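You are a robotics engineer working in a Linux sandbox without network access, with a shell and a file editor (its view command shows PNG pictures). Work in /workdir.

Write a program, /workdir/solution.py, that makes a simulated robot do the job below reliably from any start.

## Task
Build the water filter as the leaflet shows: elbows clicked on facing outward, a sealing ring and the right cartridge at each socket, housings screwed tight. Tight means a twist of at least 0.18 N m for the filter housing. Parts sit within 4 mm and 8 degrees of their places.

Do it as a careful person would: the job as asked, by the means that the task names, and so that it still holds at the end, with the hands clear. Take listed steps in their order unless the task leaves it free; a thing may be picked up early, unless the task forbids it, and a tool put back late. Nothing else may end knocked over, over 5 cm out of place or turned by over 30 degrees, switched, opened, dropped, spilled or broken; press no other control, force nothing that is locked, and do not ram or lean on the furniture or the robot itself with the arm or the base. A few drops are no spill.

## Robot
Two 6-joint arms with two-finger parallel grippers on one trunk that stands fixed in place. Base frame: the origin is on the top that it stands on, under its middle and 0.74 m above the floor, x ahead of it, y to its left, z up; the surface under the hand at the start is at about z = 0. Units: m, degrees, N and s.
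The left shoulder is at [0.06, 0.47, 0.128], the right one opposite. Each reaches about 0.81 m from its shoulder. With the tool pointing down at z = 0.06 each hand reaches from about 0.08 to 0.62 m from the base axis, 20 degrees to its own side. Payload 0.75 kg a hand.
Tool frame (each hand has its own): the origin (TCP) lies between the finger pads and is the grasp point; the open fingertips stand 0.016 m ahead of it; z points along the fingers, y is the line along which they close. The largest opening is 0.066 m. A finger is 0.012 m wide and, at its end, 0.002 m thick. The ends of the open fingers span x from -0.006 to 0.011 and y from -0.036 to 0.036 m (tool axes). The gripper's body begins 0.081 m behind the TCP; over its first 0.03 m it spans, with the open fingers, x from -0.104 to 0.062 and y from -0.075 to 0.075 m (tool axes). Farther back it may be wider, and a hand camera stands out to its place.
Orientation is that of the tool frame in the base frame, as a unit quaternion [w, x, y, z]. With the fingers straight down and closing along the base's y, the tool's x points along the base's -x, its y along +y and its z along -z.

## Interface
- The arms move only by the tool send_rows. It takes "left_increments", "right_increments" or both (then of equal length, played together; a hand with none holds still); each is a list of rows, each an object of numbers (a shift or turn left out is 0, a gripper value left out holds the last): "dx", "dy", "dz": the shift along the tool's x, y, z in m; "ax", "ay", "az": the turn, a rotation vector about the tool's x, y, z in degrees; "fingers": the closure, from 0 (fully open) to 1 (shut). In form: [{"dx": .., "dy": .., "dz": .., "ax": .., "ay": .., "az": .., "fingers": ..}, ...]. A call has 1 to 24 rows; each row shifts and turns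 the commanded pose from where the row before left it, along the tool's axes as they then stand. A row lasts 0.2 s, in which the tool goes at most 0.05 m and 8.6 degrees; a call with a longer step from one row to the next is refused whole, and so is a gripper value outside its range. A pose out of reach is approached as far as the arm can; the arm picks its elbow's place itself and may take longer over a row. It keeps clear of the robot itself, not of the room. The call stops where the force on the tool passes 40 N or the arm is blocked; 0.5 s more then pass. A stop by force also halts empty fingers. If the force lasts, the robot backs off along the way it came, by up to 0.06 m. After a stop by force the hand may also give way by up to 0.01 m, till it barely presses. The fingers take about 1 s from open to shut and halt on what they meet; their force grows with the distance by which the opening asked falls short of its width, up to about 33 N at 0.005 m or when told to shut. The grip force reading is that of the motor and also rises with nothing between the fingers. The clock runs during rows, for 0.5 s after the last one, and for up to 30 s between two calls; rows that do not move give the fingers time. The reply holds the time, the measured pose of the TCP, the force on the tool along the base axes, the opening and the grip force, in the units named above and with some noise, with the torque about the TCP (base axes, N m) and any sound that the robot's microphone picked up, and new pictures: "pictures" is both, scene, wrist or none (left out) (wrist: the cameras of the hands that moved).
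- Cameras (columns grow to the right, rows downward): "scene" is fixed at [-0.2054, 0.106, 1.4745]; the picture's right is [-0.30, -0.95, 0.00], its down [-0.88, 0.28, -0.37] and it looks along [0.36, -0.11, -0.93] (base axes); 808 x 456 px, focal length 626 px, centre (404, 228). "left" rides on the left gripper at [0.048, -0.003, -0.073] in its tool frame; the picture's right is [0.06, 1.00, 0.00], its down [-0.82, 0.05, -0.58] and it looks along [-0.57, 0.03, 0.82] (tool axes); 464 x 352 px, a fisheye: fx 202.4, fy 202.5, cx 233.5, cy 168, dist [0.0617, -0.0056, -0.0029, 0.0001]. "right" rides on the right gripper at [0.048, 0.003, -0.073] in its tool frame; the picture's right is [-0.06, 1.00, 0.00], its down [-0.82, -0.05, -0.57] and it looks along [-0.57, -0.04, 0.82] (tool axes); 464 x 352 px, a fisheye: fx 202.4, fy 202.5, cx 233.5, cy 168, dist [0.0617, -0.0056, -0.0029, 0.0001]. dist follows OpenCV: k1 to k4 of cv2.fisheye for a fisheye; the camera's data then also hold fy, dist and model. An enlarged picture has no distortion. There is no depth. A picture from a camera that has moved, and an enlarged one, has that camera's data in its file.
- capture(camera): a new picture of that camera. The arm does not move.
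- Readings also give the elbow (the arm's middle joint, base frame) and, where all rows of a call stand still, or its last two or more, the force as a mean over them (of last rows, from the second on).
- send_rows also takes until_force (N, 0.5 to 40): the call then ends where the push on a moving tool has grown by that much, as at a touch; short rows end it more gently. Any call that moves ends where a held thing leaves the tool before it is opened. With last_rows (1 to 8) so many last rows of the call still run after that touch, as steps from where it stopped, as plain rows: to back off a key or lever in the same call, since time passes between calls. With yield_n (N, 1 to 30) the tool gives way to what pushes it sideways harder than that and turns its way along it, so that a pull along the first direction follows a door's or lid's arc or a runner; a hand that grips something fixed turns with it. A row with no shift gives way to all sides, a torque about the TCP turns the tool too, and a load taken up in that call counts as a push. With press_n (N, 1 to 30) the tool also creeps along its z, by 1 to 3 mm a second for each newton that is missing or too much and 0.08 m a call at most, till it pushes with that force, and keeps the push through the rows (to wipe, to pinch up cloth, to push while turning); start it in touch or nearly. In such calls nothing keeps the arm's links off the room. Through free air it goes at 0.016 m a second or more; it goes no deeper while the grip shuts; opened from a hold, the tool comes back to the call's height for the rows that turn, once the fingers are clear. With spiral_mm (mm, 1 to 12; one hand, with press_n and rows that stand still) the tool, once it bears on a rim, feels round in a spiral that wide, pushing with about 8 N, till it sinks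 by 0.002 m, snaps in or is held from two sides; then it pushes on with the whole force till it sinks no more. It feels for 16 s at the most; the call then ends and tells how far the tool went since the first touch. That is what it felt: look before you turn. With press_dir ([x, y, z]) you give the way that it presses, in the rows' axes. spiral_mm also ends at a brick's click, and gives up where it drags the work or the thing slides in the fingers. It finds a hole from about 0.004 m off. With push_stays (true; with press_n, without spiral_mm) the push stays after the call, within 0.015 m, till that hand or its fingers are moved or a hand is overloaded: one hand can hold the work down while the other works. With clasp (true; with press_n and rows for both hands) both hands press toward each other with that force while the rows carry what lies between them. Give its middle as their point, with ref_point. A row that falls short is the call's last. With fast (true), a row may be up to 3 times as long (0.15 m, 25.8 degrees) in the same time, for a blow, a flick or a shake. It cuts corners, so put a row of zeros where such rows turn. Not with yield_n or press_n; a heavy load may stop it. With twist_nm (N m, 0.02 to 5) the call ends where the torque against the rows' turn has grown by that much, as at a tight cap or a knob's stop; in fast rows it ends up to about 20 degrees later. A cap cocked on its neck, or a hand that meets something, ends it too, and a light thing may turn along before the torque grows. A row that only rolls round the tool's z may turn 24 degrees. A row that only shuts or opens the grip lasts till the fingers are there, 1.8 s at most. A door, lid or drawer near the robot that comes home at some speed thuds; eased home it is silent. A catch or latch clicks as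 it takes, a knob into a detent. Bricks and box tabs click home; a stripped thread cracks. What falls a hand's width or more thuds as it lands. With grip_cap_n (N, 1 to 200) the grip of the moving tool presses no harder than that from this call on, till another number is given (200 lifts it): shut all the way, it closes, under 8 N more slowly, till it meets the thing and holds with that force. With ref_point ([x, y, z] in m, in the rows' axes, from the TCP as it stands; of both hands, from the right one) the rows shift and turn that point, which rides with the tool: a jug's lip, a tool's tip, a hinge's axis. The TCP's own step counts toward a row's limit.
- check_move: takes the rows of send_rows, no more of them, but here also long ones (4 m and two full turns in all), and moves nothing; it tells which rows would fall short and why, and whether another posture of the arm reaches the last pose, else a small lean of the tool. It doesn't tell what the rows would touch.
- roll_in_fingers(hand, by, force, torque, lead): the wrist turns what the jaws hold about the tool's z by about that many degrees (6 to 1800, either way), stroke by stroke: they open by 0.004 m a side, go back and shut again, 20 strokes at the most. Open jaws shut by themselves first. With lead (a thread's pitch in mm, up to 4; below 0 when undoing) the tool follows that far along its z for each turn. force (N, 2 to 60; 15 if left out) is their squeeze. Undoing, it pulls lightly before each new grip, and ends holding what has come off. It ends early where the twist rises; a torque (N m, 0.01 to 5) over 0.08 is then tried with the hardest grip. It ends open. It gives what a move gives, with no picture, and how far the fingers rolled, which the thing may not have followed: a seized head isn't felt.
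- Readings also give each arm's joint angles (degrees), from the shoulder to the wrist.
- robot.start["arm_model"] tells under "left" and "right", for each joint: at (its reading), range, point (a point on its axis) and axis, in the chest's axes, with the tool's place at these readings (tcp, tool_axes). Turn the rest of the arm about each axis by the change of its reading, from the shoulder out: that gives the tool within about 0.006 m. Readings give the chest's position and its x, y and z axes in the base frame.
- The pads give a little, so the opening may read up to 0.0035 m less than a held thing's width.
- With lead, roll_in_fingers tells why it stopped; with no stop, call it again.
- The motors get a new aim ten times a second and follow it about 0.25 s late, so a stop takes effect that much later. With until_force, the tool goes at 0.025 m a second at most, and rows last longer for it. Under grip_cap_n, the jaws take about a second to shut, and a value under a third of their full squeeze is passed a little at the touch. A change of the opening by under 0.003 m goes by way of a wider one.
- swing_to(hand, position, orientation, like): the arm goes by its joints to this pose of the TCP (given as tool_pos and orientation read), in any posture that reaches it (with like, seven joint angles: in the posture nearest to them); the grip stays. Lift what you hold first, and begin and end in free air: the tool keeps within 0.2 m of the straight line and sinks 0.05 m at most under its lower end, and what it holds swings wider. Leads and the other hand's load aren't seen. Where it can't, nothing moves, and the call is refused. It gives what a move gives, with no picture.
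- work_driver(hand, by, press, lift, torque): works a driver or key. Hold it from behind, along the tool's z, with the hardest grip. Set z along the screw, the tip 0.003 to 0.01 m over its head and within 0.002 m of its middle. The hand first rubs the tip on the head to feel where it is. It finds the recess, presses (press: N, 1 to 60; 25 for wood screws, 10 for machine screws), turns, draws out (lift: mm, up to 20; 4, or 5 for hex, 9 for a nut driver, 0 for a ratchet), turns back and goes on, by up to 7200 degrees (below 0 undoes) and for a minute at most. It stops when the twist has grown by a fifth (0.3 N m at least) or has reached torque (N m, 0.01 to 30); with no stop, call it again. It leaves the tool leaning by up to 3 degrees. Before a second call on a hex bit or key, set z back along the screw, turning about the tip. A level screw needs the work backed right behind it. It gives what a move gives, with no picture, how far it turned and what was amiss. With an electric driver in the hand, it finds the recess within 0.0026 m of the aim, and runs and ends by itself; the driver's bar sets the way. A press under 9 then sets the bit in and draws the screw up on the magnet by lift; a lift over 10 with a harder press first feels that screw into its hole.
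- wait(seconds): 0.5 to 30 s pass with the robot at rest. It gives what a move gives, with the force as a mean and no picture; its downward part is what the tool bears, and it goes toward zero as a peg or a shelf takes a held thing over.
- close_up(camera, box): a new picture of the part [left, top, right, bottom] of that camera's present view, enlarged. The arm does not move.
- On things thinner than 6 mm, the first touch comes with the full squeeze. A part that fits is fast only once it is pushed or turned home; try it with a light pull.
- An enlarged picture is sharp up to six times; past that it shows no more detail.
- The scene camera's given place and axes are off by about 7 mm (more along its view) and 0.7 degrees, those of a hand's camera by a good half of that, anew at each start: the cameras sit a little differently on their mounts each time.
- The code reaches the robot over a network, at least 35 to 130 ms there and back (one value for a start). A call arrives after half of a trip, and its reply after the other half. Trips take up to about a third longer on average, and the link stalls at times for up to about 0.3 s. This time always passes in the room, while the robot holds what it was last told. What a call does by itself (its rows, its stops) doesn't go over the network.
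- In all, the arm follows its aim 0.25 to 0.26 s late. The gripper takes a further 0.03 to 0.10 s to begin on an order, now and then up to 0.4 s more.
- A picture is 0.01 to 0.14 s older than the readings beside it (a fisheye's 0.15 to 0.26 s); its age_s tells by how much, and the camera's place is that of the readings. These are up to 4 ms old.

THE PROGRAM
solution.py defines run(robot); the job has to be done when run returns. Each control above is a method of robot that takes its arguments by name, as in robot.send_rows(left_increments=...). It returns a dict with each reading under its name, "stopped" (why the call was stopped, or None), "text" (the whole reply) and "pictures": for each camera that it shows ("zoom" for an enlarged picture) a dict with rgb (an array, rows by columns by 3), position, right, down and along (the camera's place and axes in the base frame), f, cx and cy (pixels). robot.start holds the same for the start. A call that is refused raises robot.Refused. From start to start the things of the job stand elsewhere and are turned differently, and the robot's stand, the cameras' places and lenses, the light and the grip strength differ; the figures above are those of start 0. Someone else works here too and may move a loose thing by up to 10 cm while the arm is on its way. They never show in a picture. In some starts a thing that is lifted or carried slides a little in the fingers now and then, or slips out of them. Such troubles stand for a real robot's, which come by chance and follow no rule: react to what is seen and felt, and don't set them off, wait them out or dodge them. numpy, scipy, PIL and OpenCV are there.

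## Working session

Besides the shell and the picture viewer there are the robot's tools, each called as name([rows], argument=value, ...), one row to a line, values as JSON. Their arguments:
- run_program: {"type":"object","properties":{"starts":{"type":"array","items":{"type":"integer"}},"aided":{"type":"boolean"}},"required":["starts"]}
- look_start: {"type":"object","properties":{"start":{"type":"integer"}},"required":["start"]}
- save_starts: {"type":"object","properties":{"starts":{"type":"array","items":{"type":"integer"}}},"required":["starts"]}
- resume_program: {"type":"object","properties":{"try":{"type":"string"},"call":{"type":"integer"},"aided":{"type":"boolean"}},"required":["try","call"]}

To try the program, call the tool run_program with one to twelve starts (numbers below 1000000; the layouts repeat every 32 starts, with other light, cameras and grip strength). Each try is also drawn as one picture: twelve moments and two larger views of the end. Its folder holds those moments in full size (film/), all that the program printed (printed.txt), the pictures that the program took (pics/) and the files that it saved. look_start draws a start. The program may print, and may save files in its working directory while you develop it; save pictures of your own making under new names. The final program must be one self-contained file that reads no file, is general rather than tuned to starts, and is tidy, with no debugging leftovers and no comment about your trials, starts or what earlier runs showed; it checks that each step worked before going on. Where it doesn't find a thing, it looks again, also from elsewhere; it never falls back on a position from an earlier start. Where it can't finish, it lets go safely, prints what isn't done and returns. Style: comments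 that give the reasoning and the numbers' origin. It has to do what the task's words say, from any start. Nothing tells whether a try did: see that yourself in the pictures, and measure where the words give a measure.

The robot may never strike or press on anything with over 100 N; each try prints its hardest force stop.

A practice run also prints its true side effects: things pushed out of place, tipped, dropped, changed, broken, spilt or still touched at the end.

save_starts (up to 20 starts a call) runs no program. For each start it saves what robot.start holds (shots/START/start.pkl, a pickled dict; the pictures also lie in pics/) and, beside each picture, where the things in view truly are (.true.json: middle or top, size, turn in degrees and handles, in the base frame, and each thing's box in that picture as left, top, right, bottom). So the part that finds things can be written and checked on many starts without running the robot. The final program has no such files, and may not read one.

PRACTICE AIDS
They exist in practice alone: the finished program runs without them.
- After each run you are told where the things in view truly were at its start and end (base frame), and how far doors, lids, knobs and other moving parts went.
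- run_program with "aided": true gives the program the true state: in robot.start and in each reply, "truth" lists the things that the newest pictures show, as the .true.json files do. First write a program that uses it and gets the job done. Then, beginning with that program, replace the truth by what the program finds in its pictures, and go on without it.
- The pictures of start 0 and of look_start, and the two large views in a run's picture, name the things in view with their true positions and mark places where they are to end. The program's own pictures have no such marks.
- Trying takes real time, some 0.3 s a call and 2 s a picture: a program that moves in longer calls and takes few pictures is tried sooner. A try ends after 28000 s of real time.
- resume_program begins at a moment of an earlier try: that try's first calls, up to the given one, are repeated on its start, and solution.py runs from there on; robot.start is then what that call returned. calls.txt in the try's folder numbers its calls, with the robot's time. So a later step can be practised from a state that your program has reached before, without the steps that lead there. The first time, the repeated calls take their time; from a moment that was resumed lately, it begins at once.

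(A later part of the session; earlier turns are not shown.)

View /workdir/runs/028_start21/film.png

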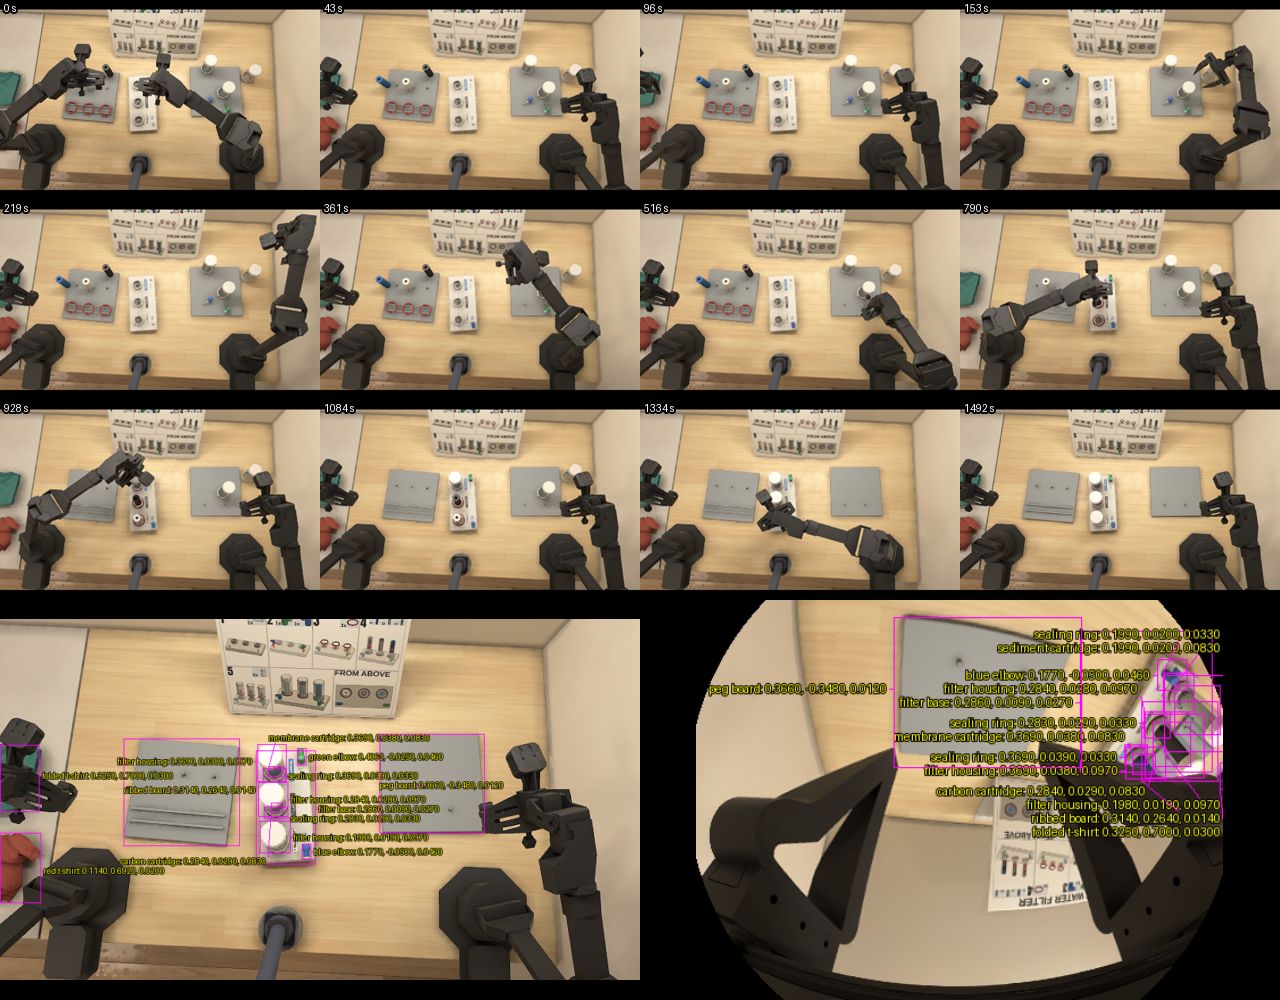

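```bash
cd /workdir; wc -l src/*; cat src/00_head* src/10_geometry* src/20_vision*
```

```text
    11 src/00_head.py
   119 src/10_geometry.py
   307 src/20_vision.py
   401 src/30_shapes.py
   381 src/40_arm.py
   175 src/50_room.py
   176 src/60_find.py
   255 src/70_bench.py
   125 src/75_plan.py
   182 src/80_handle.py
   175 src/85_fit.py
   123 src/90_job.py
  2430 total
"""Builds the drinking water filter."""

import copy
import itertools
import math
import re

import cv2
import numpy as np
from scipy.sparse.csgraph import dijkstra
from scipy.spatial.transform import Rotation
# ---------------------------------------------------------------------------
# Geometry: poses are 4x4 matrices, angles are degrees, lengths are metres.
# ---------------------------------------------------------------------------

X, Y, Z = np.eye(3)


def unit(v):
    v = np.asarray(v, float)
    return v / (np.sqrt((v * v).sum(-1, keepdims=True)) + 1e-12)


def cross(a, b):
    """As np.cross, which is several times slower on small arrays."""
    return a[..., [1, 2, 0]] * b[..., [2, 0, 1]] - a[..., [2, 0, 1]] * b[..., [1, 2, 0]]


def turn(axis, degrees):
    return Rotation.from_rotvec(np.radians(degrees) * unit(axis)).as_matrix()


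def rx(degrees):
    c, s = math.cos(math.radians(degrees)), math.sin(math.radians(degrees))
    return np.array([[1, 0, 0], [0, c, -s], [0, s, c]])


def ry(degrees):
    c, s = math.cos(math.radians(degrees)), math.sin(math.radians(degrees))
    return np.array([[c, 0, s], [0, 1, 0], [-s, 0, c]])


def rz(degrees):
    c, s = math.cos(math.radians(degrees)), math.sin(math.radians(degrees))
    return np.array([[c, -s, 0], [s, c, 0], [0, 0, 1]])


def pose(position=(0, 0, 0), axes=None):
    T = np.eye(4)
    T[:3, 3] = position
    if axes is not None:
        T[:3, :3] = axes
    return T


def inv(T):
    return pose(-T[:3, :3].T @ T[:3, 3], T[:3, :3].T)


def apply(T, points):
    return np.asarray(points) @ T[:3, :3].T + T[:3, 3]


def shifted(T, by):
    return pose(T[:3, 3] + by, T[:3, :3])


def backed(tool, by):
    return tool @ pose((0, 0, -by))


def nudge(T, step):
    """T moved by a shift and a rotation vector (rad) given in its own axes."""
    return T @ pose(step[:3], Rotation.from_rotvec(step[3:]).as_matrix())


def difference(A, B):
    """The step for which nudge(A, step) is B."""
    D = inv(A) @ B
    return np.r_[D[:3, 3], Rotation.from_matrix(D[:3, :3]).as_rotvec()]


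def gap(A, B):
    """Distance and angle between two poses."""
    step = difference(A, B)
    return np.linalg.norm(step[:3]), math.degrees(np.linalg.norm(step[3:]))


def angle(a, b):
    return math.degrees(math.acos(np.clip(unit(a) @ unit(b), -1, 1)))


def heading(v):
    return math.degrees(math.atan2(v[1], v[0]))


def wrap(degrees):
    return (degrees + 180) % 360 - 180


def aligning(a, b):
    """The least rotation that takes direction a to direction b."""
    axis = cross(a, b)
    return turn(axis, angle(a, b)) if np.linalg.norm(axis) > 1e-9 else np.eye(3)


def frame(z):
    """Axes with the given z, their x as near to the base frame's x as may be."""
    z = unit(z)
    y = unit(cross(z, X if abs(z[0]) < 0.999 else Y))
    return np.array([cross(y, z), y, z]).T


def circle(radius, z=0.0, centre=(0, 0), n=48):
    t = np.linspace(0, 2 * np.pi, n, endpoint=False)
    return np.c_[centre[0] + radius * np.cos(t), centre[1] + radius * np.sin(t), np.full(n, z)]


def lathe(*profile, centre=(0, 0), n=48):
    """Corner points of a convex solid turned about z, from (radius, z) pairs."""
    return np.vstack([circle(r, z, centre, n) for r, z in profile])


def box(x, y, z):
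    return np.array(list(itertools.product(x, y, z)), float)


def grid(x, y, z):
    """Evenly spaced points, from (first, last, count) along each axis."""
    return box(*(np.linspace(*axis) for axis in (x, y, z)))
# ---------------------------------------------------------------------------
# Pictures, and fitting the outline of a known shape to them.
# ---------------------------------------------------------------------------

# Edges are sought in the logarithm of red, green and blue, where a step keeps
# its size under any light and colour cast. Each kind of edge weighs the three
# steps from the shape's inside to its outside; ANY takes a step of any colour.
ANY = np.zeros(3)
DARK_INSIDE = np.array([0.33, 0.34, 0.33])
LIGHT_INSIDE = -DARK_INSIDE
BLUE_INSIDE = np.array([1.0, 0.0, -1.0])
GREEN_INSIDE = np.array([1.0, -1.3, 0.3])
RED_INSIDE = np.array([-1.0, 1.0, 0.0])
PALE_ON_WOOD = np.array([1.5, 0.0, -1.5])
# Weaker steps than this are no edges; the pictures' grain makes about half of it.
FAINT = 0.04


class View:
    """A picture, its lens, and the camera's pose in the base frame."""

    def __init__(self, picture, camera_pose=None):
        self.rgb = np.asarray(picture["rgb"])
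        u, _, v = np.linalg.svd(np.array([picture[k] for k in ("right", "down", "along")], float).T)
        self.read_pose = pose(picture["position"], u @ v)
        self.pose = self.read_pose if camera_pose is None else camera_pose
        self.focal = np.array([picture["f"], picture.get("fy", picture["f"])], float)
        self.centre = np.array([picture["cx"], picture["cy"]], float) - 0.5
        self.fisheye = picture.get("dist")
        self.size = np.array(self.rgb.shape[1::-1])
        # The 12 keeps the grain of black areas from looking like edges.
        self.log = np.log(self.rgb.astype(np.float32) + 12)
        self.free = np.ones(self.rgb.shape[:2], bool)
        if self.fisheye is not None:
            # The fisheye's picture circle just touches the left and right borders.
            rows, cols = np.indices(self.free.shape)
            self.free = np.hypot(cols - self.size[0] / 2, rows - self.size[1] / 2) < 0.485 * self.size[0]
        self.screens, self._blurred = [], {}

    @property
    def eye(self):
        return self.pose[:3, 3]

    def _bend(self, t):
        k, s = self.fisheye, t * t
        return 1 + s * (k[0] + s * (k[1] + s * (k[2] + s * k[3])))

    def pixels(self, points):
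        """Pixels of points given in the base frame."""
        v = (np.asarray(points) - self.eye) @ self.pose[:3, :3]
        if self.fisheye is None:
            return self.centre + self.focal * v[..., :2] / np.maximum(v[..., 2:], 1e-4)
        r = np.hypot(v[..., 0], v[..., 1]) + 1e-12
        t = np.minimum(np.arctan2(r, v[..., 2]), 1.6)
        return self.centre + self.focal * v[..., :2] * (t * self._bend(t) / r)[..., None]

    def rays(self, pixels):
        """Directions, in the base frame, in which these pixels look."""
        m = (np.asarray(pixels, float) - self.centre) / self.focal
        if self.fisheye is None:
            v = np.concatenate([m, np.ones_like(m[..., :1])], -1)
        else:
            t = bent = np.linalg.norm(m, axis=-1, keepdims=True) + 1e-12
            for _ in range(6):
                t = bent / self._bend(t)
            v = np.concatenate([m * np.sin(t) / bent, np.cos(t)], -1)
        return unit(v) @ self.pose[:3, :3].T

    def on_level(self, pixels, z):
        d = self.rays(pixels)
        return self.eye + d * (z - self.eye[2]) / np.minimum(d[..., 2:], -1e-3)

    def shows(self, pixels, margin=2):
        """Whether pixels lie in the picture and are not hidden."""
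        col, row = (pixels[..., 0] + 0.5).astype(int), (pixels[..., 1] + 0.5).astype(int)
        inside = (col >= margin) & (col < self.size[0] - margin) & (row >= margin) & (row < self.size[1] - margin)
        return inside & self.free[row * inside, col * inside]

    def blurred(self, sigma):
        if sigma not in self._blurred:
            self._blurred[sigma] = cv2.GaussianBlur(self.log, (0, 0), sigma)
        return self._blurred[sigma]

    def sample(self, image, pixels):
        at = np.asarray(pixels, np.float32)
        flat = at.reshape(-1, at.shape[-2], 2)
        out = cv2.remap(image, flat[..., 0], flat[..., 1], cv2.INTER_LINEAR, borderMode=cv2.BORDER_REPLICATE)
        return out.reshape(at.shape[:-1] + image.shape[2:])

    def hide(self, solids, grow):
        """Marks the pixels that convex solids (corner points, base frame) cover as hidden."""
        mask = np.zeros(self.free.shape, np.uint8)
        for corners in solids:
            ahead = corners[(corners - self.eye) @ self.pose[:3, 2] > 0.002]
            if len(ahead) > 2:
                rim = self.pixels(along_loop(rim_of(ahead, self.eye, self.pose[:3, 2]), 0.003)[0])
                cv2.fillPoly(mask, [np.rint(np.clip(rim, -5000, 5000)).astype(np.int32)], 1)
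        self.free &= cv2.dilate(mask, cv2.getStructuringElement(cv2.MORPH_ELLIPSE, (2 * grow + 1,) * 2)) == 0

    def shrunk(self, factor):
        view = copy.copy(self)
        view.size = self.size // factor
        kept = np.s_[:view.size[1] * factor, :view.size[0] * factor]
        view.log = cv2.resize(self.log[kept], tuple(view.size.tolist()), interpolation=cv2.INTER_AREA)
        view.free, view._blurred = self.free[kept][::factor, ::factor], {}
        view.focal, view.centre = self.focal / factor, (self.centre + 0.5) / factor - 0.5
        return view

    def behind(self, screens):
        """This view, with blocks that may stand between the camera and what is sought."""
        view = copy.copy(self)
        view.screens = screens
        return view

    def screened(self, points):
        hidden = np.zeros(len(points), bool)
        if not self.screens:
            return hidden
        centres, reaches = np.array([b.centre for b in self.screens]), np.array([b.reach for b in self.screens])
        passes = segment_distance(centres[:, None], points, self.eye) < reaches[:, None]
        for k in np.flatnonzero(passes.any(1)):
            block, near = self.screens[k], np.flatnonzero(passes[k] & ~hidden)
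            # The line of sight is tried every 4 mm where it passes the block, from just off the point.
            sight = unit(self.eye - points[near])
            ways = ((block.centre - points[near]) * sight).sum(1)[:, None] + np.arange(-block.reach, block.reach, 0.004)
            line = points[near, None] + np.maximum(ways, 0.003)[..., None] * sight[:, None]
            hidden[near] = (block.distance(line) < 0.001).any(1)
        return hidden


def flattened(points, eye, forward):
    v = (points - eye) @ frame(forward)
    return (v[:, :2] / np.maximum(v[:, 2:], 1e-4) * 1000).astype(np.float32)


def rim_of(corners, eye, forward=None):
    """The corners on a convex solid's silhouette, anticlockwise as the eye sees them."""
    forward = corners.mean(0) - eye if forward is None else forward
    return corners[cv2.convexHull(flattened(corners, eye, forward), clockwise=True, returnPoints=False)[:, 0]]


def along_loop(loop, spacing):
    """Evenly spread points on a closed polygon, and its direction at each."""
    sides = np.roll(loop, -1, 0) - loop
    lengths = np.linalg.norm(sides, axis=1)
    ends = np.cumsum(lengths)
    n = max(8, int(ends[-1] / spacing))
    s = (np.arange(n) + 0.5) * ends[-1] / n
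    k = np.searchsorted(ends, s)
    directions = unit(sides[k])
    return loop[k] + directions * (s - ends[k] + lengths[k])[:, None], directions


def covered(points, corners, eye, margin=0.0):
    """Whether points appear within a convex solid's silhouette, by more than margin (rad)."""
    rim = rim_of(corners, eye) - eye
    normals = unit(cross(rim, np.roll(rim, -1, 0)))
    return np.all(unit(points - eye) @ normals.T < -margin, axis=1)


class Edges:
    """Points on a shape's edges, each with the edge's direction and kind.

    The directions run anticlockwise round the inside, as the camera sees it."""

    def __init__(self, eye):
        self.eye = eye
        self.parts = []

    def add(self, points, directions, kind, unless_behind=()):
        keep = np.ones(len(points), bool)
        for solid in unless_behind:
            keep &= ~covered(points, solid, self.eye, -0.002)
        self.parts.append((points[keep], directions[keep], np.tile(kind, (keep.sum(), 1))))

    def silhouette(self, corners, kind, spacing, unless_behind=(), where=None):
        points, directions = along_loop(rim_of(corners, self.eye), spacing)
        keep = slice(None) if where is None else where(points)
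        self.add(points[keep], directions[keep], kind, unless_behind)

    def arrays(self):
        return [np.vstack(column) for column in zip(*self.parts)]


def strength(steps, kinds):
    """How well colour steps (n, k, 3) agree with the kinds (n, 3) of edge expected."""
    signed = np.einsum("nkc,nc->nk", steps, kinds)
    tint = steps - steps.mean(-1, keepdims=True)
    plain = np.sqrt(steps.mean(-1) ** 2 + 2 * (tint ** 2).sum(-1))
    return np.where(kinds.any(1)[:, None], signed, plain)


def visible_edges(view, shape, T):
    columns = shape(apply(inv(T), view.eye)).arrays()
    shown = ~view.screened(apply(T, columns[0]))
    return [column[shown] for column in columns]


def projected(view, edges, T):
    """Edges in a view: pixels, outward normals, kinds, and each pixel's shift per nudge of T."""
    points, directions, kinds = edges
    around = view.pixels(apply(T, points[:, None] + 1e-5 * np.eye(4, 3)))
    pixels, by_shift = around[:, 3], np.swapaxes(around[:, :3] - around[:, 3:], 1, 2) / 1e-5
    tangents = unit(np.einsum("nik,nk->ni", by_shift, directions))
    by_turn = cross(points[:, None, :], by_shift)
    return pixels, tangents[:, ::-1] * [-1, 1], kinds, np.concatenate([by_shift, by_turn], -1)


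def spread(shift, degrees):
    """Covariance of a pose from its standard deviations (one number, or one for each axis)."""
    return np.diag(np.r_[np.broadcast_to(shift, 3), np.radians(np.broadcast_to(degrees, 3))] ** 2)


def spread_about(T, covariance, origin):
    """A covariance that is given about another frame, in the axes of T."""
    A = inv(T) @ origin
    carry = np.kron(np.eye(2), A[:3, :3])
    carry[:3, 3:] = cross(A[:3, 3], A[:3, :3].T).T
    return carry @ covariance @ carry.T


def search(view, shape, T, covariance, tries=3000):
    """The pose within the covariance whose outline meets most edges, by narrowing random trials."""
    random = np.random.default_rng(0)
    for stage in range(4):
        pixels, normals, kinds, shift = projected(view, visible_edges(view, shape, T), T)
        near = np.all((pixels > -0.1 * view.size) & (pixels < 1.1 * view.size), 1)
        if near.sum() < 12:
            break
        pick = random.permutation(np.flatnonzero(near))[:160]
        steps = random.multivariate_normal(np.zeros(6), covariance, tries // (1 + stage))
        steps[0] = 0
        moved = np.einsum("nik,sk->nsi", shift[pick], steps)
        # The wider the trials are strewn, the wider an edge must reach to catch one.
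        reach = int(np.clip(round(np.sqrt((moved ** 2).mean()) / 5), 1, 8))
        at, across, image = pixels[pick, None] + moved, 1.5 * reach * normals[pick, None], view.blurred(reach)
        step = strength(view.sample(image, at + across) - view.sample(image, at - across), kinds[pick])
        score = np.where(view.shows(at), np.clip(step / 0.25, -0.5, 1), 0.15).mean(0)
        best = steps[np.argsort(-score)[:12]]
        T = nudge(T, best[0])
        covariance = 0.5 * np.cov(best.T) + 0.04 * covariance
    return T


class Fit:
    """A fitted pose; support is the share of the visible outline that lies on edges."""

    def __init__(self, T, information, agrees):
        self.pose, self.information = T, information
        self.visible, self.count = len(agrees), int(agrees.sum())
        self.support = self.count / max(self.visible, 1)


def edge_offsets(view, edges, T, reach):
    """For each visible edge point: its shift per nudge, and the offsets and strengths of steps across it."""
    pixels, normals, kinds, shift = projected(view, edges, T)
    seen = view.shows(pixels + np.array([-2, 0, 2])[:, None, None] * normals).all(0)
    if not seen.any():
        return np.zeros((0, 6)), np.zeros(0), np.zeros(0, bool)
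    pixels, normals, kinds, shift = pixels[seen], normals[seen], kinds[seen], shift[seen]
    offsets = np.arange(-reach - 1.5, reach + 1.6, 0.5)
    line = pixels[:, None] + offsets[:, None] * normals[:, None]
    sideways = normals[:, None, ::-1] * [-1, 1]
    profile = sum(view.sample(view.blurred(0.7), line + k * sideways) for k in (-1.5, 0, 1.5)) / 3
    power = strength(profile[:, 4:] - profile[:, :-4], kinds) * view.shows(line[:, 2:-2], 1)
    left, mid, right = power[:, :-2], power[:, 1:-1], power[:, 2:]
    offsets = offsets[3:-3]
    # Strong edges count alike, so that the nearest wins unless it is much weaker.
    merit = np.where((mid >= left) & (mid > right), np.sqrt(np.clip(mid, 0, 0.4)), 0)
    k = np.argmax(merit * np.exp(-0.5 * (offsets / reach) ** 2), 1)
    n = np.arange(len(k))
    left, mid, right = left[n, k], mid[n, k], right[n, k]
    fine = 0.25 * (left - right) / np.minimum(left - 2 * mid + right, -1e-6)
    found = (merit[n, k] > 0) & (mid > FAINT)
    return np.einsum("ni,nik->nk", normals, shift), offsets[k] + np.clip(fine, -0.25, 0.25), found


def fit(views, shape, T, covariance, expected=None, reaches=(8, 5, 3, 2, 2)):
    """Pulls a shape's outline onto the nearest edges; the covariance ties it to the expected pose."""
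    expected = T if expected is None else expected
    prior = np.linalg.inv(covariance)
    edges = traced_at = None
    for reach in reaches:
        # Which points make up the outline hardly changes until the shape has moved some way.
        if edges is None or np.any(np.greater(gap(T, traced_at), (0.003, 3))):
            edges, traced_at = [visible_edges(view, shape, T) for view in views], T
        slopes, offsets, found = map(np.concatenate, zip(*[edge_offsets(*pair, T, reach) for pair in zip(views, edges)]))
        home, step = difference(T, expected), np.zeros(6)
        for width in (reach, 0.7 * reach, 0.5 * reach):
            weights = found / (1 + ((offsets - slopes @ step) / (0.5 * width)) ** 2) ** 2
            # Neighbouring points err together, so each counts as if it were 1.5 pixels off.
            information = (slopes.T * weights) @ slopes / 1.5 ** 2
            step = np.linalg.solve(information + prior, (slopes.T * weights) @ offsets / 1.5 ** 2 + prior @ home)
        T = nudge(T, step)
    # The shapes leave out flutes and pleats of some 0.4 mm, which show from close by.
    allowed = np.maximum(0.6 * reaches[-1], 0.0004 * np.linalg.norm(slopes[:, :3], axis=1))
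    agrees = found & (np.abs(offsets - slopes @ step) < allowed)
    return Fit(T, information, agrees)


def fit_near(view, shape, T, covariance):
    """A fit to one view, which searches first if the shape is too far off to be pulled in."""
    found = fit([view], shape, T, covariance)
    if found.support < 0.9:
        searched = fit([view], shape, search(view, shape, T, covariance), covariance, T)
        found = max(found, searched, key=lambda each: each.support)
    return found
```

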